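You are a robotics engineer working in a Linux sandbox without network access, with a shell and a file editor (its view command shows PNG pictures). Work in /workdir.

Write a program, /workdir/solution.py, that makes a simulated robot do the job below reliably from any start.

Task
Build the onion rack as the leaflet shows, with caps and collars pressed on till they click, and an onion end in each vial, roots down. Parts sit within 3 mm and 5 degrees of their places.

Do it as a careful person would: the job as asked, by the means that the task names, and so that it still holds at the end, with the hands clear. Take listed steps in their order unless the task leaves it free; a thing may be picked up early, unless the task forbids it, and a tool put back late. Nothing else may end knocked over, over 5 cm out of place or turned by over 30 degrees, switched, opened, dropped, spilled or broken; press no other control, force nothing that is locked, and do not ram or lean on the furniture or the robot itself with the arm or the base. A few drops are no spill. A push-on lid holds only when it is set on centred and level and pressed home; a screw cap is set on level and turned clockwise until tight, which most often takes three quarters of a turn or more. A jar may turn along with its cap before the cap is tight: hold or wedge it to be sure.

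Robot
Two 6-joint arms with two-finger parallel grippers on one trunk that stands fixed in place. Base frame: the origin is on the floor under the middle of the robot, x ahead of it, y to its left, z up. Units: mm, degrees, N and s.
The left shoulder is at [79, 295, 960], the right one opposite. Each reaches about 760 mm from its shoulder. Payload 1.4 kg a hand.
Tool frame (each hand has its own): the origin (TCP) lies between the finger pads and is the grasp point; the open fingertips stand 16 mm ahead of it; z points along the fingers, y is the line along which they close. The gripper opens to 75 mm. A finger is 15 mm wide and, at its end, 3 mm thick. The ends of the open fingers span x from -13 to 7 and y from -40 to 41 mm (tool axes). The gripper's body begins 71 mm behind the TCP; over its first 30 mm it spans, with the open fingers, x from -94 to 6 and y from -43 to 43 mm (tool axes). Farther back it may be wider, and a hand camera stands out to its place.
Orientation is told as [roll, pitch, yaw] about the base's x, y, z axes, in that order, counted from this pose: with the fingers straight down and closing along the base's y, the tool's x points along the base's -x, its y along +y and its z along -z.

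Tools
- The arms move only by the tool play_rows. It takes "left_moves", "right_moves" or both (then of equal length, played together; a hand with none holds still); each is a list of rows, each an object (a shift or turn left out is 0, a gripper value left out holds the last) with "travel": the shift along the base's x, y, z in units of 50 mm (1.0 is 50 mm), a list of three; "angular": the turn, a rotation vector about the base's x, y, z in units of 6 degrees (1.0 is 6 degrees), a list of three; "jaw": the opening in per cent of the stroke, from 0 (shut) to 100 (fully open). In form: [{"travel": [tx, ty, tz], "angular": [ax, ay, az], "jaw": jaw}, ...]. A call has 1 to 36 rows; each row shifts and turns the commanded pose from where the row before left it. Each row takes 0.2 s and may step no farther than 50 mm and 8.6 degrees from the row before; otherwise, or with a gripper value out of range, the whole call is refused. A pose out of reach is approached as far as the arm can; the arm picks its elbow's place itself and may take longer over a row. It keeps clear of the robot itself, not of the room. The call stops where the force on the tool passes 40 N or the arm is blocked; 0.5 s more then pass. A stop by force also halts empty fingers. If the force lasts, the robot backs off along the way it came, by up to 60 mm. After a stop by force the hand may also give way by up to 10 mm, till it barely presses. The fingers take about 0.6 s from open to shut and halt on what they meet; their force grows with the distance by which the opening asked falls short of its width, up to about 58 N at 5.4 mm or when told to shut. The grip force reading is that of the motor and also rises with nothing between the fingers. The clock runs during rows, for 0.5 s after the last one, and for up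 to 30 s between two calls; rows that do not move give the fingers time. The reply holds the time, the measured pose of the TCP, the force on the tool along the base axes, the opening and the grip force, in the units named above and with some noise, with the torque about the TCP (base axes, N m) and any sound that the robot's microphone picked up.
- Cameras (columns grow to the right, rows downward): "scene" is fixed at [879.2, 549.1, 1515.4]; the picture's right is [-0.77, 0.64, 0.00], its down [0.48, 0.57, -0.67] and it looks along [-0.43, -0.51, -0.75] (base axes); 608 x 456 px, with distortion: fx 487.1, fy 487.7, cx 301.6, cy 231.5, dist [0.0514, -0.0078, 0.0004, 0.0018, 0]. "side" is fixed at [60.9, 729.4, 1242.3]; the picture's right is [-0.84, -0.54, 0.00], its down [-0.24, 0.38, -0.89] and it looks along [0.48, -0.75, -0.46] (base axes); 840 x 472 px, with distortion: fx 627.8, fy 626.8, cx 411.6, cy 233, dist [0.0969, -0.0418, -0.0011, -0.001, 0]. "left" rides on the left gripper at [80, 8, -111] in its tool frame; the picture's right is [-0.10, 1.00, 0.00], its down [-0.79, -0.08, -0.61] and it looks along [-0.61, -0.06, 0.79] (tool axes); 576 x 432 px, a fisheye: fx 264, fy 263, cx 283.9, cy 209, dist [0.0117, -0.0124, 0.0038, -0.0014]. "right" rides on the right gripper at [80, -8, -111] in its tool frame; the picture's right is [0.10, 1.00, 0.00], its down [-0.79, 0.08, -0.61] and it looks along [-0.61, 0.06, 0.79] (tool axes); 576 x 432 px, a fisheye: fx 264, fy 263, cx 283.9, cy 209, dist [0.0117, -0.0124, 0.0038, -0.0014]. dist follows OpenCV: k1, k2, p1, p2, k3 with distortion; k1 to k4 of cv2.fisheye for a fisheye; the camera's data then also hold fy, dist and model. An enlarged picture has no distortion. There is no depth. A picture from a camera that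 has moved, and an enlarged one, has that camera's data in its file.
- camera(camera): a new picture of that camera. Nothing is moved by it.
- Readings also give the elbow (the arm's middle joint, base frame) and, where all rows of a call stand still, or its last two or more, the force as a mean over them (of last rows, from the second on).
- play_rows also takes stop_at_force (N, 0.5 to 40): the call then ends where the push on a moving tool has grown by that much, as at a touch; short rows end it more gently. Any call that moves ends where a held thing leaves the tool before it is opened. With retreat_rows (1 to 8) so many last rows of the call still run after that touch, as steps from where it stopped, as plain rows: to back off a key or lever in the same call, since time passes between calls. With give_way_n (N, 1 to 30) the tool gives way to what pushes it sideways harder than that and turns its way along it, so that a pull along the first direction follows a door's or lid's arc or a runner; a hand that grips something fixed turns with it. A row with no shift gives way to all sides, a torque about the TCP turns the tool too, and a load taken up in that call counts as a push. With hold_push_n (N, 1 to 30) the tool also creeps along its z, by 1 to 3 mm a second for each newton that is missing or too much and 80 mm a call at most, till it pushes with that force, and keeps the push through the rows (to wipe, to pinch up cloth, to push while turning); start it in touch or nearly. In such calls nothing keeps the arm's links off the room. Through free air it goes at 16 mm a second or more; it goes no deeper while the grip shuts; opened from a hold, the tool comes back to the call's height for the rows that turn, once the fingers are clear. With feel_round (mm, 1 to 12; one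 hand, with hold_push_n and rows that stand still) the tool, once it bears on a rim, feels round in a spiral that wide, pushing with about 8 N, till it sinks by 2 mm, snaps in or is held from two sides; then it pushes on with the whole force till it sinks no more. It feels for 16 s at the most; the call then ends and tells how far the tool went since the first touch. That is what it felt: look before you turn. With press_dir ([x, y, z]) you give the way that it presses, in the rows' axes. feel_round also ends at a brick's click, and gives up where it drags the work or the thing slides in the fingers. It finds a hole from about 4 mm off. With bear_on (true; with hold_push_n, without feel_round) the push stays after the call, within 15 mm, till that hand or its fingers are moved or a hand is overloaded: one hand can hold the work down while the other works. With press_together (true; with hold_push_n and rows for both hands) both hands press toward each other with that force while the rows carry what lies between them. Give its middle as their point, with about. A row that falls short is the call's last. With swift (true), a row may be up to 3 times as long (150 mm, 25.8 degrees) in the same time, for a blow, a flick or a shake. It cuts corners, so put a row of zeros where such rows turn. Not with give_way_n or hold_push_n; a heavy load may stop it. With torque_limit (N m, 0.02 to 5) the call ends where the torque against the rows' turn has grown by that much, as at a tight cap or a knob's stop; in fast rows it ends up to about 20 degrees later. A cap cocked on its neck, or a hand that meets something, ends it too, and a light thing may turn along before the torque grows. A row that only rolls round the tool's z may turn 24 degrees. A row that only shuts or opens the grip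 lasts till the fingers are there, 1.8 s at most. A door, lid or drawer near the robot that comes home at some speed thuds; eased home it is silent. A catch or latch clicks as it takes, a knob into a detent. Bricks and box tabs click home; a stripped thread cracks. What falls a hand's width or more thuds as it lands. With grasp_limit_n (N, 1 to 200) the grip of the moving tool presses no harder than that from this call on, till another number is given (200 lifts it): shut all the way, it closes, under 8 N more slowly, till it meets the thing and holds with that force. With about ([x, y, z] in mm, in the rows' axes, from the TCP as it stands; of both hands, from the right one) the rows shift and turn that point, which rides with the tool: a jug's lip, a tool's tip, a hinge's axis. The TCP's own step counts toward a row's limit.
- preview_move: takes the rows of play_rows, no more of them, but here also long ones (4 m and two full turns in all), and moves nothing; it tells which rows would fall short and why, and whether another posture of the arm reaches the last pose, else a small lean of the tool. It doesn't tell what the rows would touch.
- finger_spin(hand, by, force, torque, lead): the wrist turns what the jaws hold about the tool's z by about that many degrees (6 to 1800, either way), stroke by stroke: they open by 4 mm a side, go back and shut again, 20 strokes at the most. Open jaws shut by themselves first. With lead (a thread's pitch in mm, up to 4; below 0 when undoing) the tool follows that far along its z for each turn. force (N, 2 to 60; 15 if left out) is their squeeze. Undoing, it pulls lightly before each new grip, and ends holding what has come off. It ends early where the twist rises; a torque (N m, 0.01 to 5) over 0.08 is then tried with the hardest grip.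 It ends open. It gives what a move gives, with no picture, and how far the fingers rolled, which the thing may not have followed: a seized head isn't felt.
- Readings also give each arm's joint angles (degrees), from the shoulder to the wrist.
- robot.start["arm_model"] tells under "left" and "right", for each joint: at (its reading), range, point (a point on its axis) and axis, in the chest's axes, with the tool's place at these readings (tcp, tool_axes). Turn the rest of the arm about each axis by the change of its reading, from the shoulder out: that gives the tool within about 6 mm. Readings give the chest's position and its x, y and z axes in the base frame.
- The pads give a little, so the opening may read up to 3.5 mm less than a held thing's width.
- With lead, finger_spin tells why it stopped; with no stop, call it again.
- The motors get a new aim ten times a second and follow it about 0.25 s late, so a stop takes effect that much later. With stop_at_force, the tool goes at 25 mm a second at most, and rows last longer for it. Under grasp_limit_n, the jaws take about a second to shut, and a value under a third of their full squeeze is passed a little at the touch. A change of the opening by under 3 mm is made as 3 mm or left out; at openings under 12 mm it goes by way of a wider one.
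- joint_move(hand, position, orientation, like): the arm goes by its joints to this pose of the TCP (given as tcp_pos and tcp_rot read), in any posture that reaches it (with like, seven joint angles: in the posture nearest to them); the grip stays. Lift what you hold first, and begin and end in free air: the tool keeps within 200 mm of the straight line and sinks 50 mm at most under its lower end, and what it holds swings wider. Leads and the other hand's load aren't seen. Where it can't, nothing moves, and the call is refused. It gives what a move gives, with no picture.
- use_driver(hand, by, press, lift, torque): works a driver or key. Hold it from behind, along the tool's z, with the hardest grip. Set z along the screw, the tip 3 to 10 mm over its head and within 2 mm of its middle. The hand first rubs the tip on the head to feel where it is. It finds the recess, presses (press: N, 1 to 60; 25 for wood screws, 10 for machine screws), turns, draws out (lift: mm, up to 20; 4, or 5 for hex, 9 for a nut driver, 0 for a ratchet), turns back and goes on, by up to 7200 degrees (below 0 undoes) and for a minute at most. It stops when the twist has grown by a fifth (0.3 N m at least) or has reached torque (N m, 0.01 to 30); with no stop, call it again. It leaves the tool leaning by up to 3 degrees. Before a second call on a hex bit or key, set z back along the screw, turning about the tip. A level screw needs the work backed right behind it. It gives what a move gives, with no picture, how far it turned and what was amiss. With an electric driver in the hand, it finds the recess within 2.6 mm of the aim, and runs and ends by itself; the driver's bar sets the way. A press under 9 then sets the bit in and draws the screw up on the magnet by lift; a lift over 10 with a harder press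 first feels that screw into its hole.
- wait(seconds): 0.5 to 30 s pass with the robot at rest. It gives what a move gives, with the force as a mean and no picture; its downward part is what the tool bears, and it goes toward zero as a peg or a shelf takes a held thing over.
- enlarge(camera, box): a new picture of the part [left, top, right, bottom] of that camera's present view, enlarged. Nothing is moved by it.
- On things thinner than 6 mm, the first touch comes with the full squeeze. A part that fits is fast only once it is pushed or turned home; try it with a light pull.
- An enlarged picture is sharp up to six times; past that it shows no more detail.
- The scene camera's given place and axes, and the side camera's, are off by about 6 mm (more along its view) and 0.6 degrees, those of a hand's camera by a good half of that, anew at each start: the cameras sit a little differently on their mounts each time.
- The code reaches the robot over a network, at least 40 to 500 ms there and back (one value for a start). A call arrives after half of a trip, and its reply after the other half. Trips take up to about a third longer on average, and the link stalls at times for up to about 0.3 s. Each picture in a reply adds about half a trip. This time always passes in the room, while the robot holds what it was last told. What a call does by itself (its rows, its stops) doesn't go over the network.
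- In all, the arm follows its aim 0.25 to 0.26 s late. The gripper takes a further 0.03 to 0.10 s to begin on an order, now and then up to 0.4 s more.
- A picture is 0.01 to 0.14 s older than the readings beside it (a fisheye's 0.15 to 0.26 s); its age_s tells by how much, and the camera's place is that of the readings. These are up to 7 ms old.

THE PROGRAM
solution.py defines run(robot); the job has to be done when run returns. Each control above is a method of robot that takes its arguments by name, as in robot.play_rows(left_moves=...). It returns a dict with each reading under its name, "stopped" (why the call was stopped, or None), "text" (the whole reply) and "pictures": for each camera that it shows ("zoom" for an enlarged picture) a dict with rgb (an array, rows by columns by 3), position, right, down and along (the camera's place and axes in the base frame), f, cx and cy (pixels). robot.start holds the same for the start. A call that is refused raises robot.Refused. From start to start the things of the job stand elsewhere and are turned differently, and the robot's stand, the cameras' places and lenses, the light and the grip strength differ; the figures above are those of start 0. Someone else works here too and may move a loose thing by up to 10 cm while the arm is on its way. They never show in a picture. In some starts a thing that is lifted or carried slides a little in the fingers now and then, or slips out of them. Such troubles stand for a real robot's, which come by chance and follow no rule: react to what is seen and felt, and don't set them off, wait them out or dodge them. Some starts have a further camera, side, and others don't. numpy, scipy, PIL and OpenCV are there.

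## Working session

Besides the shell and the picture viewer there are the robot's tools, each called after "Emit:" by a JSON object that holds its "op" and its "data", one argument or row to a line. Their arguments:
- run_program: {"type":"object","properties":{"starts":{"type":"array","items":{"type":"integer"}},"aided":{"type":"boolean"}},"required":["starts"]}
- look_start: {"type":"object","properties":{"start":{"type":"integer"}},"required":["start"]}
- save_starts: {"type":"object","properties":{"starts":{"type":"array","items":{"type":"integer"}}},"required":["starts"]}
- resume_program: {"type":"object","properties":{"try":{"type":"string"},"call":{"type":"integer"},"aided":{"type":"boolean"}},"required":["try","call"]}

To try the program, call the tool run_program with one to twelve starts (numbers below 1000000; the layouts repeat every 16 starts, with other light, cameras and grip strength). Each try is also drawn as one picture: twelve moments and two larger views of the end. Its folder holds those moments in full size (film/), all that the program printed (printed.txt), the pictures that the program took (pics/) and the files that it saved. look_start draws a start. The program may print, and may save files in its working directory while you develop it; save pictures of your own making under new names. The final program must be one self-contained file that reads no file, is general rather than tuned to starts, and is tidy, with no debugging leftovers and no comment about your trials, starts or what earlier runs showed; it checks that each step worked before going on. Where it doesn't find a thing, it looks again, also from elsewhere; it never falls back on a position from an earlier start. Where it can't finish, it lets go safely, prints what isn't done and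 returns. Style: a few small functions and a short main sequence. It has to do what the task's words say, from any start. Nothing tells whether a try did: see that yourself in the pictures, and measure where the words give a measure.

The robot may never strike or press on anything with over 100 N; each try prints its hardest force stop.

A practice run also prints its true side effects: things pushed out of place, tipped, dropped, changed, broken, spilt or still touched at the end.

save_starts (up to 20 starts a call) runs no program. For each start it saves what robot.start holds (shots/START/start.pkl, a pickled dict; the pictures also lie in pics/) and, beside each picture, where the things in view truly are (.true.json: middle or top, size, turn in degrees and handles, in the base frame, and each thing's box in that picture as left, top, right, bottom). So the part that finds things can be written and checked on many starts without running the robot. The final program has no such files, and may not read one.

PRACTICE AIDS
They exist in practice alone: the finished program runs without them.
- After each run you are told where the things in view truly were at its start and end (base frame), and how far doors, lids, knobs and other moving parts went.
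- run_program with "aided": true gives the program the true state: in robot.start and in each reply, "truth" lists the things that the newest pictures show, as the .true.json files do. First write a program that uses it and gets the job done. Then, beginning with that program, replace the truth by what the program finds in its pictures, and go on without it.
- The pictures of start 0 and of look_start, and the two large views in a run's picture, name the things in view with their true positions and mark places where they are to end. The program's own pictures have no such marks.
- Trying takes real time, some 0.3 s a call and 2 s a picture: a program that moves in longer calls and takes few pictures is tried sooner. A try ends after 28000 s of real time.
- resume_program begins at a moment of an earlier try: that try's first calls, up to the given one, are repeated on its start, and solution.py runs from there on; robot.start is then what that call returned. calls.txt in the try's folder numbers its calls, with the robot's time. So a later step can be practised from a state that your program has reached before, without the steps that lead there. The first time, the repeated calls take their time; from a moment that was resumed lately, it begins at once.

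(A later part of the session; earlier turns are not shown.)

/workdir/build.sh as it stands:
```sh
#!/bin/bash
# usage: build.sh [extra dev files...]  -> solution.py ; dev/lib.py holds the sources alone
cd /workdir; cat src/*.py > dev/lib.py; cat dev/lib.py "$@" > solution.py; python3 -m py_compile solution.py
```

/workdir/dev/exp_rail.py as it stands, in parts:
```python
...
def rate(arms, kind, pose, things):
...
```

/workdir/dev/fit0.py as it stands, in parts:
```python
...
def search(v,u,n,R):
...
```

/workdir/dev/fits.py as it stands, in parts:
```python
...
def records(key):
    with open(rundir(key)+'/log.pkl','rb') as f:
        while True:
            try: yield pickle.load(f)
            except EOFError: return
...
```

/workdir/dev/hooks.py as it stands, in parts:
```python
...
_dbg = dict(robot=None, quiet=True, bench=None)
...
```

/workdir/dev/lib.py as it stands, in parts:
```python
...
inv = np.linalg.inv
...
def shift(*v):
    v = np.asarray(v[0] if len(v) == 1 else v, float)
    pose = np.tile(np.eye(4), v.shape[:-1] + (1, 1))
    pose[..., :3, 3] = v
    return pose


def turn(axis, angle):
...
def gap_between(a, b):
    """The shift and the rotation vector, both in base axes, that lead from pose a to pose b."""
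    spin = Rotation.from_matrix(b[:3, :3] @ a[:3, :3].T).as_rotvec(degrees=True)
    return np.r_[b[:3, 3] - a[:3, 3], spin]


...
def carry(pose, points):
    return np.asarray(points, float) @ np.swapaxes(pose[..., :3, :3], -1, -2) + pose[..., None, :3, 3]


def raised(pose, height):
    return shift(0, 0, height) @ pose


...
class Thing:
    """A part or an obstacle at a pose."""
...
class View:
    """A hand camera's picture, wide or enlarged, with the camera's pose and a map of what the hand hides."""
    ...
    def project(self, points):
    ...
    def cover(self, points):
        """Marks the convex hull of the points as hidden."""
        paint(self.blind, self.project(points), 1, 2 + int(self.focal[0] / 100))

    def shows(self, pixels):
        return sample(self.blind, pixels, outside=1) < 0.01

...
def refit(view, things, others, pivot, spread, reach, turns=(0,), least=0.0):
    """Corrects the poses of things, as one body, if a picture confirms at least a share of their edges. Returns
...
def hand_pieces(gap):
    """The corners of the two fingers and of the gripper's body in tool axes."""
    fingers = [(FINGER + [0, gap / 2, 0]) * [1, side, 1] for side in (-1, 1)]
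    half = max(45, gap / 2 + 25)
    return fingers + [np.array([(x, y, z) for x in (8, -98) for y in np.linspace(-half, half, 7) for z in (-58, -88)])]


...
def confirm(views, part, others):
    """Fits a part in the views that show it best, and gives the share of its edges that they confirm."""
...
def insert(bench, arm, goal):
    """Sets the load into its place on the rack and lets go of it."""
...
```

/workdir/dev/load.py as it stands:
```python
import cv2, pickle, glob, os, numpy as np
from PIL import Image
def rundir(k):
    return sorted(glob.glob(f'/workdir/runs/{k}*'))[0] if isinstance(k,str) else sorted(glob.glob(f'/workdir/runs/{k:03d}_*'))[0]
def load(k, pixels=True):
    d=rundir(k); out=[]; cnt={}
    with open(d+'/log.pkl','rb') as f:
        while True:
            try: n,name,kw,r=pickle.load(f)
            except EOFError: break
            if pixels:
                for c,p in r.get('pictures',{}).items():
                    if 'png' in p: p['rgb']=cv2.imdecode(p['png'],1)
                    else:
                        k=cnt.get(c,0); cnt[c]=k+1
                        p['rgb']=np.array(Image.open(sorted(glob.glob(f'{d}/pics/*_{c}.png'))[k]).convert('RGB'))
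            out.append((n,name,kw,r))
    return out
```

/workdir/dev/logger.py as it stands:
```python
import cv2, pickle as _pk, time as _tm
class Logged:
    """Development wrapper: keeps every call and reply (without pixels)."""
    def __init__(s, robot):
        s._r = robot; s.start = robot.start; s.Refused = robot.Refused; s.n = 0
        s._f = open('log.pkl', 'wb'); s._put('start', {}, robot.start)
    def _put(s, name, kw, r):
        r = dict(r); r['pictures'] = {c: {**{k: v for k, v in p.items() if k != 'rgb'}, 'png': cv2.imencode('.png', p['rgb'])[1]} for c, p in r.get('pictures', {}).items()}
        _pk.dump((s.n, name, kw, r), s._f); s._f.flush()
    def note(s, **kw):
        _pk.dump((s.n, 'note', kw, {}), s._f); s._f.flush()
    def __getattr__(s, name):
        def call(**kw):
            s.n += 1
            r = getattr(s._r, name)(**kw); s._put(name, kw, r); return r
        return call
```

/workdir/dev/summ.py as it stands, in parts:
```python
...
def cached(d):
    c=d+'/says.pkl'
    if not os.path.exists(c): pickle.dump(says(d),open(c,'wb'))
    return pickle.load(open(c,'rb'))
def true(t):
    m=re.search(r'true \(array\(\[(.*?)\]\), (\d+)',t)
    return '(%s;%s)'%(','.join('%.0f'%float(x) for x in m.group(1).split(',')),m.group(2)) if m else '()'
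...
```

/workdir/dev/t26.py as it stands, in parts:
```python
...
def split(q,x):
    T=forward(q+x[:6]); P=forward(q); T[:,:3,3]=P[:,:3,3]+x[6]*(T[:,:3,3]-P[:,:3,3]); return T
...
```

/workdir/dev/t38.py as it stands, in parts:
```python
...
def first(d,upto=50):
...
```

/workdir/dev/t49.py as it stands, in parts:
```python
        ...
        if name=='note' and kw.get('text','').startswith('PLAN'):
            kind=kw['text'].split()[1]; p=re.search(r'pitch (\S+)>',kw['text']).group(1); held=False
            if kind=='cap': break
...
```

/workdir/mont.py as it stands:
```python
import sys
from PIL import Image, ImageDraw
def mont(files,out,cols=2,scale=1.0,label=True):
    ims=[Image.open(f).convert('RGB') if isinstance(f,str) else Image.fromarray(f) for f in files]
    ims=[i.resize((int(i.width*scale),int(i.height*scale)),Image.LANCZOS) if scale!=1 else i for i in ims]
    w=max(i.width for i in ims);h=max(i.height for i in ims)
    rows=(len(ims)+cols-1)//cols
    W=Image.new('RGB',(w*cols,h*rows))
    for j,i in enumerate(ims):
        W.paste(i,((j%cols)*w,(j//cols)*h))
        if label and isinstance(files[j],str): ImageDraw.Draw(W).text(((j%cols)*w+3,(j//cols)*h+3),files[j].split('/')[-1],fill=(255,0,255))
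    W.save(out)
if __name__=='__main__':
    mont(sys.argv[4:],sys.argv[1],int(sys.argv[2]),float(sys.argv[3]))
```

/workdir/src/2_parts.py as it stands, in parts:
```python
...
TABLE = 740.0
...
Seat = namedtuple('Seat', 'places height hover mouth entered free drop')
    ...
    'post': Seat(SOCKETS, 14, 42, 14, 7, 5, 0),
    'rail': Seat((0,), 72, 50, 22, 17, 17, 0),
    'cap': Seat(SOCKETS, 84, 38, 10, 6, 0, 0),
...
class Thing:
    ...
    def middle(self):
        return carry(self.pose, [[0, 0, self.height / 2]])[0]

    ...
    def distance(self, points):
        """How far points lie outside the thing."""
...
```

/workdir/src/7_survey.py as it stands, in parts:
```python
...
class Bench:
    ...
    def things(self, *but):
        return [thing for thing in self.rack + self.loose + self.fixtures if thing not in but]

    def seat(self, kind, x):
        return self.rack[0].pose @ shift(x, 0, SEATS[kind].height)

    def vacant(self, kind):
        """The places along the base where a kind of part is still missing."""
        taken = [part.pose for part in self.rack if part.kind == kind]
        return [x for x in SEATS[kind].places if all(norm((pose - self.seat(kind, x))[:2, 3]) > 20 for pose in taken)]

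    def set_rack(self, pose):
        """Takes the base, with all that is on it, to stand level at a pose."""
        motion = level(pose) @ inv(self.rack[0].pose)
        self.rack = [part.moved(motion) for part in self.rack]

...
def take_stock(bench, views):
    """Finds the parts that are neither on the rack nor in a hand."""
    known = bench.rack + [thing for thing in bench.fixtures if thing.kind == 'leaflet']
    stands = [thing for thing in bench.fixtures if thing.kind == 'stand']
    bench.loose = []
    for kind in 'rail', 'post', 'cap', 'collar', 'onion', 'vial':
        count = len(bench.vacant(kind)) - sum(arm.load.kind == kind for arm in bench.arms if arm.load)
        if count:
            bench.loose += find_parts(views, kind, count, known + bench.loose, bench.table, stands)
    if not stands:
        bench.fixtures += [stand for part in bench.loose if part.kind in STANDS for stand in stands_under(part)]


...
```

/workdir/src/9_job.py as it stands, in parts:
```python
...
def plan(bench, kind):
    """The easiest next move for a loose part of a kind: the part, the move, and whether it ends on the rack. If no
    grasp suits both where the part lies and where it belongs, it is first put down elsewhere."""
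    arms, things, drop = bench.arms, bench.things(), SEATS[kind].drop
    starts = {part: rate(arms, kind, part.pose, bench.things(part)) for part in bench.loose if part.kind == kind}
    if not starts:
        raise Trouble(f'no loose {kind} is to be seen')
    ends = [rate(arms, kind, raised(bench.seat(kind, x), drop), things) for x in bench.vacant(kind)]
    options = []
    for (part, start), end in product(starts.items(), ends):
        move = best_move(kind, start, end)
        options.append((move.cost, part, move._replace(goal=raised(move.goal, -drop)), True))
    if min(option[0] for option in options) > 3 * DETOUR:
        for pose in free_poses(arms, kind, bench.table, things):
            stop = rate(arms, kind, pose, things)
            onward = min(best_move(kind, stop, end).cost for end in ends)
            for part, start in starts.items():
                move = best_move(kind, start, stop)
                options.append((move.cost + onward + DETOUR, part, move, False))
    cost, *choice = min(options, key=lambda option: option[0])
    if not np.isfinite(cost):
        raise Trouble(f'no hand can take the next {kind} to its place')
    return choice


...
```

View /workdir/runs/029_start117/film.png

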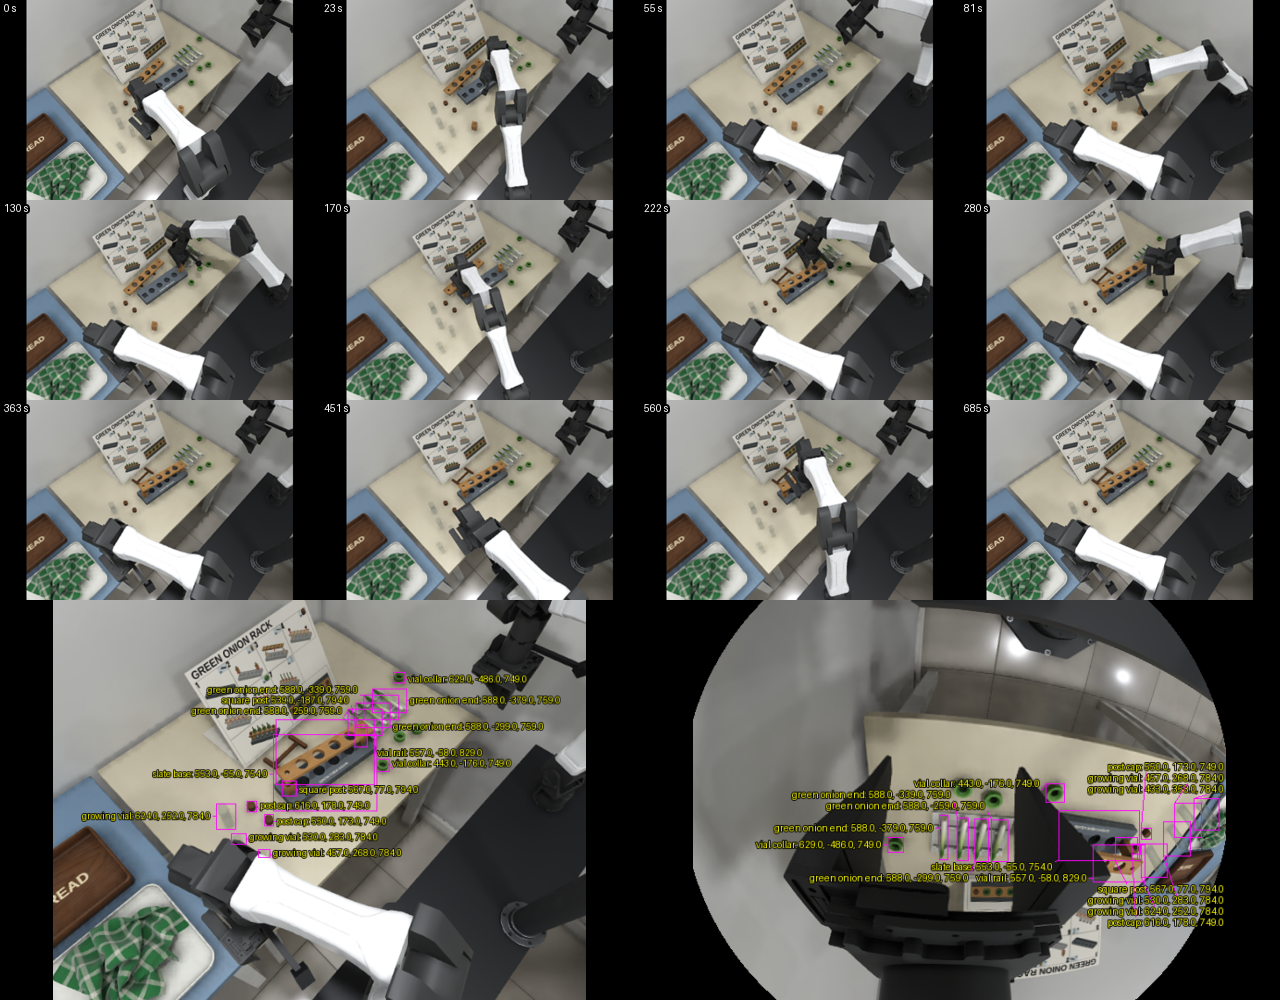

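```bash
cd /workdir/dev; export OMP_NUM_THREADS=1 OPENBLAS_NUM_THREADS=1; cat > t66.py <<'EOF'
from summ import *
for d in sorted(glob.glob('/workdir/runs/02[2-9]*')+glob.glob('/workdir/runs/019*')):
    on=False; o=[]
    for n,t in cached(d):
        w=t.split()
        if w[0]=='PLAN':
            on=w[1]=='rail'
            if on: o.append('|p%s x%s'%(re.search(r'pitch (\S+)>',t).group(1),re.search(r'hold \[\s*(-?\d+)',t).group(1)))
        elif on and w[0]=='enter':
            m=re.search(r'true \(array\(\[(.*?)\]\), (\d+)',t); o.append('%s%s(%s;%s)'%(w[1][0],w[3],m.group(1).split(',')[2].strip() if m else '',m.group(2) if m else ''))
        elif on and w[0]=='CHECK': o.append('ok' if t.endswith('ok') else 'BAD')
        elif on and w[0]=='STOP': o.append('STOP')
    print(d[-12:].replace('_start',':').replace('/',''),*[x for x in o],end='   ')
EOF
python t66.py | sed 's/\(|p[0-9]* x-\?[0-9]* \)\+|/|/g'
```

```text
019:40 |p27 x0 T5.3(5.;1) ok   019:41 |p24 x0 T5.2(4.;1) ok   019:42 |p21 x0 T5.0(4.;1) ok   019:43 |p30 x-56 T6.7(4.;1) ok   019:44 |p27 x0 T4.5(2.;1) ok   019:45 |p45 x0 T4.7(3.;1) ok   019:46 |p33 x0 T6.2(6.;1) ok   019:47 |p30 x0 T6.9(5.;1) ok   022:48   022:49 |p21 x0 T6.3(4.;1) ok   022:50 |p18 x0 T4.4(4.;1) ok   022:51 |p27 x0 F18.1(16.;3) T4.4(4.;1) ok   022:52 |p15 x0 T5.7(5.;0) ok   022:53 |p42 x-56 T5.9(4.1;1) ok   022:54 |p21 x0 T4.7(3.;1) ok   022:55 |p33 x0 T3.0(2.;2) ok   022:56 |p27 x0 T5.5(5.;0) ok   022:57 |p24 x0 T6.0(5.;1) ok   022:61 |p36 x-56 STOP |p42 x-56 T6.5(4.;1) ok   022:63 |p27 x0 T7.0(5.;1) ok   023:48 |p54 x56   023:64 |p54 x56   023:66 |p18 x0 F17.7(15.;3) T5.4(5.;1) ok   023:67 |p6 x0 F21.2(22.;1) T6.9(5.;1) ok   023:69 |p42 x-56 T5.5(3.;1) ok   023:71 |p33 x0 T4.8(4.;1) ok   023:74 |p21 x0 T4.2(4.;1) ok   023:75 |p30 x-56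 T6.6(5.;1) ok   023:76 |p27 x0 T2.5(2.;1) ok   023:77 |p36 x-56 STOP   023:78 |p33 x0 STOP |p30 x-56 T6.7(4.;1) ok   023:79 |p30 x0 T6.5(7.;0) ok   Traceback (most recent call last):
  File "/workdir/dev/t66.py", line 4, in <module>
    for n,t in cached(d):
               ~~~~~~^^^
  File "/workdir/dev/summ.py", line 14, in cached
    if not os.path.exists(c): pickle.dump(says(d),open(c,'wb'))
                                          ~~~~^^^
  File "/workdir/dev/summ.py", line 5, in says
    with open(d+'/log.pkl','rb') as f:
         ~~~~^^^^^^^^^^^^^^^^^^^
FileNotFoundError: [Errno 2] No such file or directory: '/workdir/runs/024_start64/log.pkl'
```

```bash
cd /workdir/dev; export OMP_NUM_THREADS=1 OPENBLAS_NUM_THREADS=1; sed -i "s#glob.glob('/workdir/runs/02\[2-9\]\*')+glob.glob('/workdir/runs/019\*')#glob.glob('/workdir/runs/02[6-9]*')#" t66.py; python t66.py; python - <<'EOF'
import sys; sys.path.insert(0,'.')
from dbg import *
from fits import records
for n,name,kw,r in records('029_start117'):
    if 107<=n<=127 and name=='play_rows':
        t=[t for t in r.get('truth',[]) if 'rail' in t['name']]
        print(n,len(kw['right_moves']),r['right_tcp_pos'],r['right_tcp_rot'],r['right_ft_force'],r['right_finger_gap'],r['stopped'] and r['stopped'][:20],[(x['centre'],x['yaw'],x['tilt']) for x in t])
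    if n>127: break
EOF
```

```text
026:80 |p42 x-125 T12.5(19.;16) BAD   026:85 |p36 x125 T5.5(3.;2) ok   026:87 |p15 x125 T6.3(4.;1) ok   026:91 |p24 x-125 T6.2(4.;1) ok   026:93 |p33 x-125 T7.9(5.;1) ok   026:96 |p42 x-125 F33.2(29.8;26) F32.2(31.9;27) F31.1(30.8;26) F33.5(33.;28) T9.5(9.9;24) BAD |p42 x56 |p42 x0 |p36 x0 |p39 x-56 |p30 x-56 |p30 x0 T6.1(7.;1) BAD   027:100 |p15 x0 T6.8(6.;1) ok   027:101 |p42 x-56 T6.0(4.;1) ok   027:102 |p21 x0 T3.7(4.;1) ok   027:103 |p33 x0 T7.0(6.;1) ok   027:109 |p36 x-56 T5.8(4.;1) ok   027:112 |p42 x-125 T4.9(4.;1) ok   027:77 |p36 x-56 T7.1(5.;1) ok   027:80 |p42 x-125 T4.8(3.;1) ok   027:96 |p42 x-125 F18.4(20.;1) F21.2(19.9;2) F21.8(21.;2) F18.8(18.;2) F21.9(21.;2)   027:97 |p21 x0 T7.7(5.;1) ok   027:98 |p18 x0 STOP |p30 x0 T7.1(6.;1) ok   027:99 |p27 x0 T7.1(7.;1) ok   028:104 |p27 x0 F23.1(18.9;2) T6.0(5.1;0) ok   028:105 |p24 x0 T6.6(5.;1) ok   028:106 |p21 x0 T5.4(4.;0) ok   028:107   028:108 |p30 x0 T6.4(6.;1) ok   028:110 |p33 x0 T5.0(3.;1) ok   028:111 |p27 x0 T8.8(8.;1) ok   028:113 |p21 x0 T7.1(7.;1) ok   028:125 |p36 x-56 T6.9(5.;1) ok   028:128 |p42 x56 |p30 x-0 |p21 x56 T5.0(3.;1) ok   028:144 |p42 x56 |p30 x-0 |p21 x56 T3.0(1.;1) ok   028:96 |p42 x56 |p30 x-0 |p24 x56 F23.2(22.;1) T4.9(3.;1) ok   029:107 |p33 x0 T5.2(4.;1) ok   029:114 |p18 x0 T6.1(6.;1) ok   029:115 |p27 x0 T5.3(5.;1) ok   029:116 |p15 x0 T6.5(6.;0) ok   029:117 |p42 x-56 STOP T15.6(15.9;4) BAD   029:118 |p21 x0 T5.0(5.;1) ok   029:119 |p33 x0 T6.3(5.;1) ok   029:120 |p27 x0 T2.6(3.;1) ok   029:121 |p24 x0 T4.7(3.;1) ok   029:122 |p21 x0 T5.1(4.;1) ok   029:124 |p30 x0 T4.9(4.;1) ok   029:96 |p42 x56 |p30 x-0 |p24 x56 T2.5(1.;1) ok   107 5 [671.2, -63.5, 801.6] [0.2, -42.7, 4.6] [-5.5, -3.2, -0.3] 49.9 None [([669.0, -17.0, 758.0], -86.0, 0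)]
109 7 [666.5, -67.7, 783.9] [-0.9, -40.5, 4.9] [1.6, 0.3, 1.2] 49.9 None [([669.0, -17.0, 758.0], -86.0, 0)]
110 5 [665.0, -69.7, 767.1] [-0.9, -40.1, 4.7] [-16.5, -5.6, 2.5] 49.9 stopped in row 4 (ri [([669.0, -17.0, 758.0], -86.0, 0)]
111 6 [673.2, -65.6, 782.7] [0.3, -42.5, 4.0] [6.3, 3.4, 3.0] 21.4 None [([682.0, -12.0, 769.0], -86.0, 28)]
112 9 [665.2, -66.4, 801.0] [-0.5, -40.7, 4.7] [-2.0, -0.6, -2.1] 21.4 None [([674.0, -15.0, 783.0], -86.0, 26)]
113 13 [544.6, -111.7, 868.0] [-0.8, -40.3, -5.5] [5.8, 2.3, -0.9] 21.4 None [([558.0, -55.0, 859.0], -96.0, 26)]
115 22 [542.9, -110.4, 879.7] [-0.3, -15.6, -6.1] [-7.3, -3.0, -1.6] 21.4 None [([553.0, -53.0, 862.0], -96.0, 1)]
117 4 [542.7, -113.8, 870.9] [-0.4, -13.6, -6.3] [-2.7, -0.7, -1.4] 21.4 None [([554.0, -58.0, 852.0], -96.0, 1)]
118 3 [542.2, -110.4, 869.2] [-0.1, -13.6, -5.4] [0.2, -0.7, -0.1] 21.4 None [([554.0, -57.0, 850.0], -96.0, 1)]
119 8 [547.9, -109.0, 846.4] [1.0, -14.4, -6.3] [6.7, 1.0, 5.6] 21.4 None [([558.0, -52.0, 834.0], -96.0, 4)]
120 6 [547.7, -109.3, 845.9] [1.1, -14.2, -6.4] [3.0, 0.3, 7.6] 21.4 None [([558.0, -53.0, 834.0], -96.0, 4)]
121 2 [549.0, -108.9, 847.2] [1.6, -14.3, -7.1] [4.1, 1.4, 0.0] 21.4 None [([559.0, -53.0, 834.0], -97.0, 4)]
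122 2 [549.6, -107.9, 847.3] [1.9, -14.5, -7.1] [-2.5, -1.3, -1.6] 50.4 None [([557.0, -58.0, 829.0], -98.0, 5)]
123 8 [546.7, -105.2, 884.1] [2.5, -15.0, -7.1] [-8.4, -3.5, -2.4] 50.4 None [([557.0, -58.0, 829.0], -98.0, 5)]
125 6 [542.6, -103.5, 908.3] [2.5, -15.4, -6.9] [-6.3, -3.6, -0.7] 50.4 None [([557.0, -58.0, 829.0], -98.0, 5)]
127 6 [536.3, -106.4, 919.0] [2.2, -14.9, -6.8] [3.1, 0.5, -1.0] 50.4 None [([557.0, -58.0, 829.0], -98.0, 5)]
```

```bash
cd /workdir; python - <<'EOF'
p='src/2_parts.py'; s=open(p).read()
s=s.replace("'rail': Seat((0,), 72, 50, 22, 17, 17, 0)","'rail': Seat((0,), 72, 50, 22, 11.5, 11.5, 0)")
open(p,'w').write(s)
p='src/9_job.py'; s=open(p).read()
s=s.replace("""    ends = [rate(arms, kind, raised(bench.seat(kind, x), drop), things) for x in bench.vacant(kind)]
    options = []
""","""    caught = [part for part in starts if bench.carries(part)]
    starts = {part: starts[part] for part in caught or starts}
    ends = [rate(arms, kind, raised(bench.seat(kind, x), drop), bench.things(*caught)) for x in bench.vacant(kind)]
    options = []
""").replace('''"""The easiest next move for a loose part of a kind: the part, the move, and whether it ends on the rack. If no
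    grasp suits both where the part lies and where it belongs, it is first put down elsewhere."""''','''"""The easiest next move for a loose part of a kind: the part, the move, and whether it ends on the rack. One that
    is caught on the rack goes first. If no grasp suits both ends of its way, a part is first put down elsewhere."""''')
open(p,'w').write(s)
p='src/7_survey.py'; s=open(p).read()
s=s.replace('''    def set_rack(self, pose):''','''    def carries(self, part):
        """Whether a loose part is caught on the rack."""
        return self.rack[0].distance(np.array([[*part.middle[:2], TABLE + 14]]))[0] < 0

    def set_rack(self, pose):''')
s=s.replace('''    bench.loose = []
    for kind in 'rail', 'post', 'cap', 'collar', 'onion', 'vial':
        count = len(bench.vacant(kind)) - sum(arm.load.kind == kind for arm in bench.arms if arm.load)
        if count:
''','''    bench.loose = [part for part in bench.loose if bench.carries(part) and confirm(views, part, bench.rack) > 0.5]
    taken = [part.kind for part in bench.loose + [arm.load for arm in bench.arms if arm.load]]
    for kind in 'rail', 'post', 'cap', 'collar', 'onion', 'vial':
        count = len(bench.vacant(kind)) - taken.count(kind)
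        if count > 0:
''')
open(p,'w').write(s)
EOF
cat dev/exp_rail.py; grep -c REJECTED runs/0*/printed.txt | grep -v ':0'; cd dev; python - <<'EOF'
from summ import *
for d in sorted(glob.glob('/workdir/runs/02[2356789]*')+glob.glob('/workdir/runs/019*')):
    for n,t in cached(d):
        if 'REJECTED' in t or (t.startswith('  CHECK') and not t.endswith('calls 1 ok')): print(d[-12:],n,t[:150])
EOF
```

```text
_rate = rate
def rate(arms, kind, pose, things):
    stop = _rate(arms, kind, pose, things)
    if kind == 'rail' and pose[2, 3] < 780 and not _dbg.get('forced'):
        _dbg['forced'] = True
        for arm in arms:
            stop.costs[arm][np.abs(grasps(kind)[0][..., 0, 3]) < 100] = np.inf
    return stop


_install = install
def install(bench, kind):
    if kind in ('post', 'rail'):
        _install(bench, kind)
/019_start44 271   CHECK vial 0.84 [-0.6  0.8  0.1  0.3 -0.  -0. ] true (array([ 0.1, -0.1, -0. ]), 1) calls 3 ok
/022_start50 459   CHECK onion 0.92 [-5.7 -3.6  5.8 -0.5 -1.5 -0.6] true (array([-26.3,   8.1,   8.9]), 15) calls 3 ok
/026_start80 127   CHECK rail 0.41 [  1.   -0.7 -14.4  -0.4   2.3  -0.3] true (array([-13. ,   0.1,  12.1]), 68) calls 4 REJECTED
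/026_start96 163   CHECK rail 0.42 [-1.2 -0.4 -2.1  1.1  3.1  2. ] true (array([ 86.5,   1.6, -53.8]), 90) calls 4 REJECTED
/026_start96 438   CHECK rail 0.45 [ -5.6   0.2 -17.2   5.2   0.8  -0.8] true (array([-3., -1., -8.]), 4) calls 4 REJECTED
029_start117 127   CHECK rail 0.90 [ 3.8 -2.4 11.2  4.5 -0.3 -1.6] true (array([ 4.1, -2.9, 11. ]), 5) calls 4 REJECTED
029_start121 554   CHECK onion 0.83 [-1.5  4.8 -0.8  4.2  0.4  0.4] true (array([0.5, 1. , 1.5]), 0) calls 3 ok
```

```bash
cd /workdir; cat > dev/exp_perch.py <<'EOF'

_enter, _sink = enter, sink
def enter(arm, goal, way):
    if arm.load.kind == 'rail' and not _dbg.get('forced'):
        _dbg['forced'] = 1
        end = shift(132 * (1 if arm.robot.n % 2 else -1), 0, 0)
        _enter(arm, goal @ end @ turn('z', 1.7) @ inv(end), way)
        return True
    return _enter(arm, goal, way)


def sink(arm, goal):
    if _dbg.get('forced') == 1:
        _dbg['forced'] = 2
        return True
    return _sink(arm, goal)


_install = install
def install(bench, kind):
    if kind in ('post', 'rail'):
        _install(bench, kind)
EOF
./build.sh dev/logger.py dev/hooks.py dev/exp_perch.py; awk 'length>120' dev/lib.py; python -c "import ast;ast.parse(open('solution.py').read())"
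```

```text
(no output)
```

Emit:
{"op": "run_program", "data": {
  "starts": [117,109,110,119,114,108],
  "aided": true
}}

```text
start 117: the program ran to its end; ended at 251 s after 147 calls; force stops 0; side effects: none; picture: runs/030_start117/film.png
truly, at the start (base frame, mm): slate base middle [553.0, -55.0, 754.0], turned -96.0 degrees; square post middle [365.0, 12.0, 780.0], turned -158.0 degrees; square post middle [401.0, 169.0, 780.0], turned -149.0 degrees; vial rail middle [669.0, -17.0, 758.0], turned -86.0 degrees; growing vial middle [433.0, 358.0, 784.0], turned -54.0 degrees; green onion end middle [588.0, -259.0, 759.0], turned -90.0 degrees; growing vial middle [457.0, 268.0, 784.0], turned -100.0 degrees; green onion end middle [588.0, -299.0, 759.0], turned -90.0 degrees; growing vial middle [530.0, 283.0, 784.0], turned -86.0 degrees; green onion end middle [588.0, -339.0, 759.0], turned -90.0 degrees; growing vial middle [624.0, 252.0, 784.0], turned 49.0 degrees; green onion end middle [588.0, -379.0, 759.0], turned -90.0 degrees; post cap middle [550.0, 173.0, 749.0], turned -147.0 degrees; post cap middle [616.0, 178.0, 749.0], turned -44.0 degrees; vial collar middle [443.0, -176.0, 749.0], turned -137.0 degrees; vial collar middle [629.0, -486.0, 749.0], turned -112.0 degrees
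truly, at the end (base frame, mm): slate base middle [553.0, -55.0, 754.0], turned -96.0 degrees; square post middle [539.0, -186.0, 794.0], turned 174.0 degrees; square post middle [567.0, 77.0, 794.0], turned -96.0 degrees; vial rail middle [553.0, -55.0, 818.0], turned -96.0 degrees; growing vial middle [433.0, 358.0, 784.0], turned -54.0 degrees; green onion end middle [588.0, -259.0, 759.0], turned -90.0 degrees; growing vial middle [457.0, 268.0, 784.0], turned -100.0 degrees; green onion end middle [588.0, -299.0, 759.0], turned -90.0 degrees; growing vial middle [530.0, 283.0, 784.0], turned -86.0 degrees; green onion end middle [588.0, -339.0, 759.0], turned -90.0 degrees; growing vial middle [624.0, 252.0, 784.0], turned 49.0 degrees; green onion end middle [588.0, -379.0, 759.0], turned -90.0 degrees; post cap middle [550.0, 173.0, 749.0], turned -147.0 degrees; post cap middle [616.0, 178.0, 749.0], turned -44.0 degrees; vial collar middle [443.0, -176.0, 749.0], turned -137.0 degrees; vial collar middle [629.0, -486.0, 749.0], turned -112.0 degrees
The rack is built.

start 109: the program ran to its end; ended at 272 s after 147 calls; force stops 0; side effects: none; picture: runs/030_start109/film.png
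truly, at the start (base frame, mm): slate base middle [513.0, -101.0, 754.0], turned 78.0 degrees; square post middle [570.0, 195.0, 780.0], turned -35.0 degrees; square post middle [674.0, 234.0, 780.0], turned 151.0 degrees; vial rail middle [671.0, -71.0, 758.0], turned -90.0 degrees; growing vial middle [395.0, 319.0, 784.0], turned -87.0 degrees; green onion end middle [552.0, -335.0, 759.0], turned -96.0 degrees; growing vial middle [497.0, 116.0, 784.0], turned -60.0 degrees; green onion end middle [548.0, -375.0, 759.0], turned -96.0 degrees; growing vial middle [481.0, 268.0, 784.0], turned -176.0 degrees; green onion end middle [544.0, -414.0, 759.0], turned -96.0 degrees; growing vial middle [500.0, 208.0, 784.0], turned 67.0 degrees; green onion end middle [539.0, -454.0, 759.0], turned -96.0 degrees; post cap middle [650.0, 168.0, 749.0], turned -51.0 degrees; post cap middle [634.0, 115.0, 749.0], turned 92.0 degrees; vial collar middle [426.0, -461.0, 749.0], turned -14.0 degrees; vial collar middle [392.0, -235.0, 749.0], turned 102.0 degrees
truly, at the end (base frame, mm): slate base middle [513.0, -101.0, 754.0], turned 78.0 degrees; square post middle [541.0, 29.0, 794.0], turned -12.0 degrees; square post middle [486.0, -229.0, 794.0], turned 168.0 degrees; vial rail middle [513.0, -101.0, 818.0], turned -102.0 degrees; growing vial middle [395.0, 319.0, 784.0], turned -87.0 degrees; green onion end middle [552.0, -335.0, 759.0], turned -96.0 degrees; growing vial middle [497.0, 116.0, 784.0], turned -60.0 degrees; green onion end middle [548.0, -375.0, 759.0], turned -96.0 degrees; growing vial middle [481.0, 268.0, 784.0], turned -176.0 degrees; green onion end middle [544.0, -414.0, 759.0], turned -96.0 degrees; growing vial middle [500.0, 208.0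, 784.0], turned 67.0 degrees; green onion end middle [539.0, -454.0, 759.0], turned -96.0 degrees; post cap middle [650.0, 168.0, 749.0], turned -51.0 degrees; post cap middle [634.0, 115.0, 749.0], turned 92.0 degrees; vial collar middle [426.0, -461.0, 749.0], turned -14.0 degrees; vial collar middle [392.0, -235.0, 749.0], turned 102.0 degrees
The rack is built.

start 110: the program ran to its end; ended at 285 s after 156 calls; force stops 0; side effects: none; picture: runs/030_start110/film.png
truly, at the start (base frame, mm): slate base middle [462.0, -95.0, 754.0], turned 95.0 degrees; square post middle [527.0, 219.0, 780.0], turned -2.0 degrees; square post middle [368.0, 40.0, 780.0], turned 171.0 degrees; vial rail middle [638.0, -103.0, 758.0], turned -89.0 degrees; growing vial middle [356.0, 309.0, 784.0], turned 100.0 degrees; green onion end middle [524.0, -336.0, 759.0], turned -124.0 degrees; growing vial middle [335.0, 125.0, 784.0], turned -64.0 degrees; green onion end middle [502.0, -370.0, 759.0], turned -124.0 degrees; growing vial middle [385.0, 247.0, 784.0], turned -82.0 degrees; green onion end middle [479.0, -403.0, 759.0], turned -124.0 degrees; growing vial middle [497.0, 124.0, 784.0], turned -168.0 degrees; green onion end middle [457.0, -436.0, 759.0], turned -124.0 degrees; post cap middle [544.0, 115.0, 749.0], turned 90.0 degrees; post cap middle [635.0, 148.0, 749.0], turned 133.0 degrees; vial collar middle [349.0, -241.0, 749.0], turned 19.0 degrees; vial collar middle [325.0, -486.0, 749.0], turned 158.0 degrees
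truly, at the end (base frame, mm): slate base middle [462.0, -95.0, 754.0], turned 95.0 degrees; square post middle [450.0, 37.0, 794.0], turned 5.0 degrees; square post middle [475.0, -226.0, 794.0], turned 95.0 degrees; vial rail middle [462.0, -95.0, 818.0], turned -85.0 degrees; growing vial middle [356.0, 309.0, 784.0], turned 100.0 degrees; green onion end middle [524.0, -336.0, 759.0], turned -124.0 degrees; growing vial middle [335.0, 125.0, 784.0], turned -64.0 degrees; green onion end middle [502.0, -370.0, 759.0], turned -124.0 degrees; growing vial middle [385.0, 247.0, 784.0], turned -82.0 degrees; green onion end middle [479.0, -403.0, 759.0], turned -124.0 degrees; growing vial middle [497.0, 124.0, 784.0], turned -168.0 degrees; green onion end middle [457.0, -436.0, 759.0], turned -124.0 degrees; post cap middle [544.0, 115.0, 749.0], turned 90.0 degrees; post cap middle [635.0, 148.0, 749.0], turned 133.0 degrees; vial collar middle [349.0, -241.0, 749.0], turned 19.0 degrees; vial collar middle [325.0, -486.0, 749.0], turned 158.0 degrees
The rack is built.

start 119: the program ran to its end; ended at 722 s after 373 calls; force stops 0; side effects: none; picture: runs/030_start119/film.png
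truly, at the start (base frame, mm): slate base middle [459.0, 18.0, 754.0], turned -100.0 degrees; square post middle [303.0, 427.0, 780.0], turned 152.0 degrees; square post middle [408.0, 214.0, 780.0], turned -46.0 degrees; vial rail middle [589.0, 1.0, 758.0], turned -83.0 degrees; growing vial middle [350.0, 266.0, 784.0], turned -59.0 degrees; green onion end middle [538.0, -209.0, 759.0], turned -90.0 degrees; growing vial middle [427.0, 294.0, 784.0], turned -64.0 degrees; green onion end middle [538.0, -249.0, 759.0], turned -90.0 degrees; growing vial middle [489.0, 414.0, 784.0], turned -113.0 degrees; green onion end middle [538.0, -289.0, 759.0], turned -90.0 degrees; growing vial middle [636.0, 208.0, 784.0], turned 46.0 degrees; green onion end middle [538.0, -329.0, 759.0], turned -90.0 degrees; post cap middle [554.0, 214.0, 749.0], turned 92.0 degrees; post cap middle [705.0, 283.0, 749.0], turned 160.0 degrees; vial collar middle [387.0, -403.0, 749.0], turned -17.0 degrees; vial collar middle [366.0, -263.0, 749.0], turned -101.0 degrees
truly, at the end (base frame, mm): slate base middle [459.0, 18.0, 754.0], turned -100.0 degrees; square post middle [436.0, -112.0, 794.0], turned 170.0 degrees; square post middle [481.0, 150.0, 795.0], turned -10.0 degrees; vial rail middle [467.0, 21.0, 829.0], turned -96.0 degrees; growing vial middle [350.0, 266.0, 784.0], turned -59.0 degrees; green onion end middle [538.0, -209.0, 759.0], turned -90.0 degrees; growing vial middle [427.0, 294.0, 784.0], turned -64.0 degrees; green onion end middle [538.0, -249.0, 759.0], turned -90.0 degrees; growing vial middle [489.0, 414.0, 784.0], turned -113.0 degrees; green onion end middle [538.0, -289.0, 759.0], turned -90.0 degrees; growing vial middle [636.0, 208.0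, 784.0], turned 46.0 degrees; green onion end middle [538.0, -329.0, 759.0], turned -90.0 degrees; post cap middle [554.0, 214.0, 749.0], turned 92.0 degrees; post cap middle [705.0, 283.0, 749.0], turned 160.0 degrees; vial collar middle [387.0, -403.0, 749.0], turned -17.0 degrees; vial collar middle [366.0, -263.0, 749.0], turned -101.0 degrees
Looking again: the rail is not to be seen in its place.
Looking again: no loose rail is to be seen.
Looking again: no loose rail is to be seen.
Looking again: no loose rail is to be seen.
Looking again: no loose rail is to be seen.
Looking again: no loose rail is to be seen.
Looking again: no loose rail is to be seen.
Looking again: no loose rail is to be seen.
Looking again: no loose rail is to be seen.
Not done, because not every rail could be put in. Still to be put in: 1 x rail, 2 x cap, 4 x vial, 4 x collar, 4 x onion.

start 114: the program ran to its end; ended at 257 s after 147 calls; force stops 0; side effects: none; picture: runs/030_start114/film.png
truly, at the start (base frame, mm): slate base middle [457.0, -144.0, 754.0], turned 85.0 degrees; square post middle [415.0, 171.0, 780.0], turned -16.0 degrees; square post middle [657.0, 204.0, 780.0], turned 155.0 degrees; vial rail middle [574.0, -146.0, 758.0], turned -96.0 degrees; growing vial middle [377.0, 249.0, 784.0], turned 163.0 degrees; green onion end middle [553.0, -363.0, 759.0], turned -75.0 degrees; growing vial middle [486.0, 166.0, 784.0], turned -72.0 degrees; green onion end middle [564.0, -402.0, 759.0], turned -75.0 degrees; growing vial middle [525.0, 241.0, 784.0], turned -104.0 degrees; green onion end middle [574.0, -441.0, 759.0], turned -75.0 degrees; growing vial middle [399.0, 74.0, 784.0], turned -79.0 degrees; green onion end middle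 [584.0, -479.0, 759.0], turned -75.0 degrees; post cap middle [660.0, 130.0, 749.0], turned 124.0 degrees; post cap middle [556.0, 64.0, 749.0], turned -47.0 degrees; vial collar middle [335.0, -198.0, 749.0], turned -135.0 degrees; vial collar middle [307.0, -380.0, 749.0], turned 105.0 degrees
truly, at the end (base frame, mm): slate base middle [457.0, -144.0, 754.0], turned 85.0 degrees; square post middle [469.0, -13.0, 794.0], turned -5.0 degrees; square post middle [445.0, -276.0, 794.0], turned 85.0 degrees; vial rail middle [457.0, -144.0, 818.0], turned -95.0 degrees; growing vial middle [377.0, 249.0, 784.0], turned 163.0 degrees; green onion end middle [553.0, -363.0, 759.0], turned -75.0 degrees; growing vial middle [486.0, 166.0, 784.0], turned -72.0 degrees; green onion end middle [564.0, -402.0, 759.0], turned -75.0 degrees; growing vial middle [525.0, 241.0, 784.0], turned -104.0 degrees; green onion end middle [574.0, -441.0, 759.0], turned -75.0 degrees; growing vial middle [399.0, 74.0, 784.0], turned -79.0 degrees; green onion end middle [584.0, -479.0, 759.0], turned -75.0 degrees; post cap middle [660.0, 130.0, 749.0], turned 124.0 degrees; post cap middle [556.0, 64.0, 749.0], turned -47.0 degrees; vial collar middle [335.0, -198.0, 749.0], turned -135.0 degrees; vial collar middle [307.0, -380.0, 749.0], turned 105.0 degrees
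The rack is built.

start 108: the program ran to its end; ended at 271 s after 147 calls; force stops 0; side effects: none; picture: runs/030_start108/film.png
truly, at the start (base frame, mm): slate base middle [506.0, -56.0, 754.0], turned -88.0 degrees; square post middle [418.0, -6.0, 780.0], turned 107.0 degrees; square post middle [502.0, 235.0, 780.0], turned -7.0 degrees; vial rail middle [622.0, -103.0, 758.0], turned -87.0 degrees; growing vial middle [350.0, 284.0, 784.0], turned -72.0 degrees; green onion end middle [455.0, -295.0, 759.0], turned -69.0 degrees; growing vial middle [387.0, 176.0, 784.0], turned -87.0 degrees; green onion end middle [469.0, -332.0, 759.0], turned -69.0 degrees; growing vial middle [472.0, 294.0, 784.0], turned -67.0 degrees; green onion end middle [484.0, -369.0, 759.0], turned -69.0 degrees; growing vial middle [495.0, 167.0, 784.0], turned 152.0 degrees; green onion end middle [498.0, -407.0, 759.0], turned -69.0 degrees; post cap middle [558.0, 135.0, 749.0], turned 157.0 degrees; post cap middle [634.0, 119.0, 749.0], turned -161.0 degrees; vial collar middle [346.0, -30.0, 749.0], turned -88.0 degrees; vial collar middle [654.0, -373.0, 749.0], turned 135.0 degrees
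truly, at the end (base frame, mm): slate base middle [506.0, -56.0, 754.0], turned -88.0 degrees; square post middle [511.0, -188.0, 794.0], turned 92.0 degrees; square post middle [500.0, 75.0, 794.0], turned 2.0 degrees; vial rail middle [506.0, -56.0, 818.0], turned -87.0 degrees; growing vial middle [350.0, 284.0, 784.0], turned -72.0 degrees; green onion end middle [455.0, -295.0, 759.0], turned -69.0 degrees; growing vial middle [387.0, 176.0, 784.0], turned -87.0 degrees; green onion end middle [469.0, -332.0, 759.0], turned -69.0 degrees; growing vial middle [472.0, 294.0, 784.0], turned -67.0 degrees; green onion end middle [484.0, -369.0, 759.0], turned -69.0 degrees; growing vial middle [495.0, 167.0, 784.0], turned 152.0 degrees; green onion end middle [498.0, -407.0, 759.0], turned -69.0 degrees; post cap middle [558.0, 135.0, 749.0], turned 157.0 degrees; post cap middle [634.0, 119.0, 749.0], turned -161.0 degrees; vial collar middle [346.0, -30.0, 749.0], turned -88.0 degrees; vial collar middle [654.0, -373.0, 749.0], turned 135.0 degrees
The rack is built.
```

```bash
cd /workdir/dev; export OMP_NUM_THREADS=1 OPENBLAS_NUM_THREADS=1; python summ.py 030 | cut -c1-200; cat > t67.py <<'EOF'
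"""wide fits of a caught rail in check pictures and in the views of the next look_again"""
from dbg import *
from fits import records
import time
def wide(v,pose,rack,turns):
    p=Thing('rail',pose); s=refit(v,[p],rack,shift(p.pose[:3,3]),[4,4,8,5,5,2],20,turns); return s,gap_between(pose,p.pose)
for key in sys.argv[1:]:
    pics={}; seen=set(); k=0
    for n,name,kw,r in records(key):
        if name=='camera':
            p=r['pictures'][kw['camera']]; pics[n]=p
        if name=='note' and kw.get('what')=='align' and kw['things'][0][0]=='rail' and kw['spread'][0]==3 and kw['spread'][2]==8:
            p=pics[kw['pic']]; p['rgb']=cv2.imdecode(p['png'],1); v=View(p); v.pose=kw['pose']
            for piece in hand_pieces(kw['gap']): v.cover(carry(kw['tool'],piece))
            t0=time.time(); print(key,n,'was %.2f'%kw['share'],'%.2f %s'%wide(v,kw['things'][0][1],[Thing(*t) for t in kw['others']],range(-6,7,2)),'%.1fs'%(time.time()-t0))
        if name=='note' and kw.get('what')=='stock':
            k+=1
            if k==2:
                rack=[Thing(*t) for t in kw['things']][:kw['rack']]; seat=rack[0].pose@shift(0,0,72); views=[]
                for num,pose,tool,gap in kw['views']:
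                    p=pics[num]; p['rgb']=cv2.imdecode(p['png'],1); v=View(p); v.pose=pose; views.append(v)
                    for piece in hand_pieces(gap): v.cover(carry(tool,piece))
                for v in sorted(views,key=lambda v:-v.shows(v.project(Thing('rail',seat).skin)).mean())[:5]:
                    print('   again %.2f %s'%wide(v,seat,rack,range(-6,7,2)))
                break
EOF
python t67.py 030_start119 029_start117 030_start110 029_start96 026_start80
```

```text
== tart108
103 rail r p30>30 pk.87 g26 s.83/.83(-2,-0,0;1) E!19.7 !REJECTED.73
== tart109
103 rail r p36>36 pk.82 g22 s.74/.82(-0,0,1;1) E!13.5 !REJECTED.87
== tart110
103 rail r p33>33 pk.81 g28 s.79/.80(-0,-0,0;1) E!23.1 !REJECTED.74
126 rail r p16>15 pk.81 g29 s.74/.83(2,0,-0;0) E!15.0 s.74/.82(1,1,0;0) E S ok.84
== tart114
103 rail r p18>18 pk.88 g29 s.80/.82(0,0,0;1) E!14.3 !REJECTED.87
== tart117
103 rail r p42>42 pk.76 g21 s.76/.68(-1,1,-1;2) E!18.9 !REJECTED.80
== tart119
103 rail l p33>33 pk.89 g26 s.82/.86(-1,1,-1;0) E!22.1 !125:the_rail_is_not_to_be_seen_in_its_ !REJECTED.30 !166:no_loose_rail_is_to_be_seen !194:no_loose_rail_is_to_be_seen !224:no_loose_rail_is_to_b
030_start119 124 was 0.30 0.87 [ 8.55  1.77 11.43 -4.31  2.03  3.27] 0.3s
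   again 0.87 [ 8.2   2.16 11.59 -4.23  2.3   2.73]
   again 0.90 [ 7.97  1.52 10.79 -4.21  2.24  2.82]
   again 0.86 [ 8.87  2.87 11.67 -4.12  1.89  2.75]
   again 0.88 [ 8.86  1.27 10.24 -4.26  2.32  2.86]
   again 0.90 [ 7.34  2.02 11.02 -4.35  2.49  2.29]
029_start117 126 was 0.90 0.90 [ 3.86 -2.43 11.22  4.52 -0.36 -1.56] 0.3s
   again 0.89 [ 6.61 -6.84  8.34  4.48 -0.04 -2.07]
   again 0.85 [ 4.26 -4.82  9.15  4.73 -0.2  -1.86]
   again 0.87 [ 6.36 -5.62 10.25  4.2   0.01 -2.41]
   again 0.85 [ 5.02 -4.24 10.71  4.78 -0.36 -1.7 ]
   again 0.90 [ 6.45 -6.17 11.32  4.47  0.01 -1.89]
030_start110 125 was 0.74 0.84 [-1.99  0.3  11.81  4.45  0.57  1.18] 0.3s
   again 0.37 [ -1.34   0.84 -18.34   0.18   8.39   1.03]
   again 0.28 [8.67 4.13 7.03 0.6  4.75 1.05]
   again 0.32 [-11.87   0.27 -20.12  -1.05  -2.89  -0.76]
   again 0.35 [ -6.14   4.72 -29.9   -1.3    9.72  -0.22]
   again 0.29 [-3.14 -5.14 -9.54  0.16 -2.4  -0.83]
026_start80 126 was 0.41 0.41 [  1.55  -0.84 -14.86  -0.16   2.51   0.13] 0.3s
   again 0.51 [-0.91 -1.79 -8.78  0.92  3.29  1.14]
   again 0.38 [ 5.92  3.46  6.49  0.15 -0.25  0.31]
   again 0.43 [ -6.26   0.75  14.72   0.19 -13.29  -0.67]
   again 0.41 [-3.14  4.09  2.48  3.48  0.37  4.1 ]
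   again 0.59 [ 4.53  2.54 -3.8   0.41 -5.47 -0.01]
```

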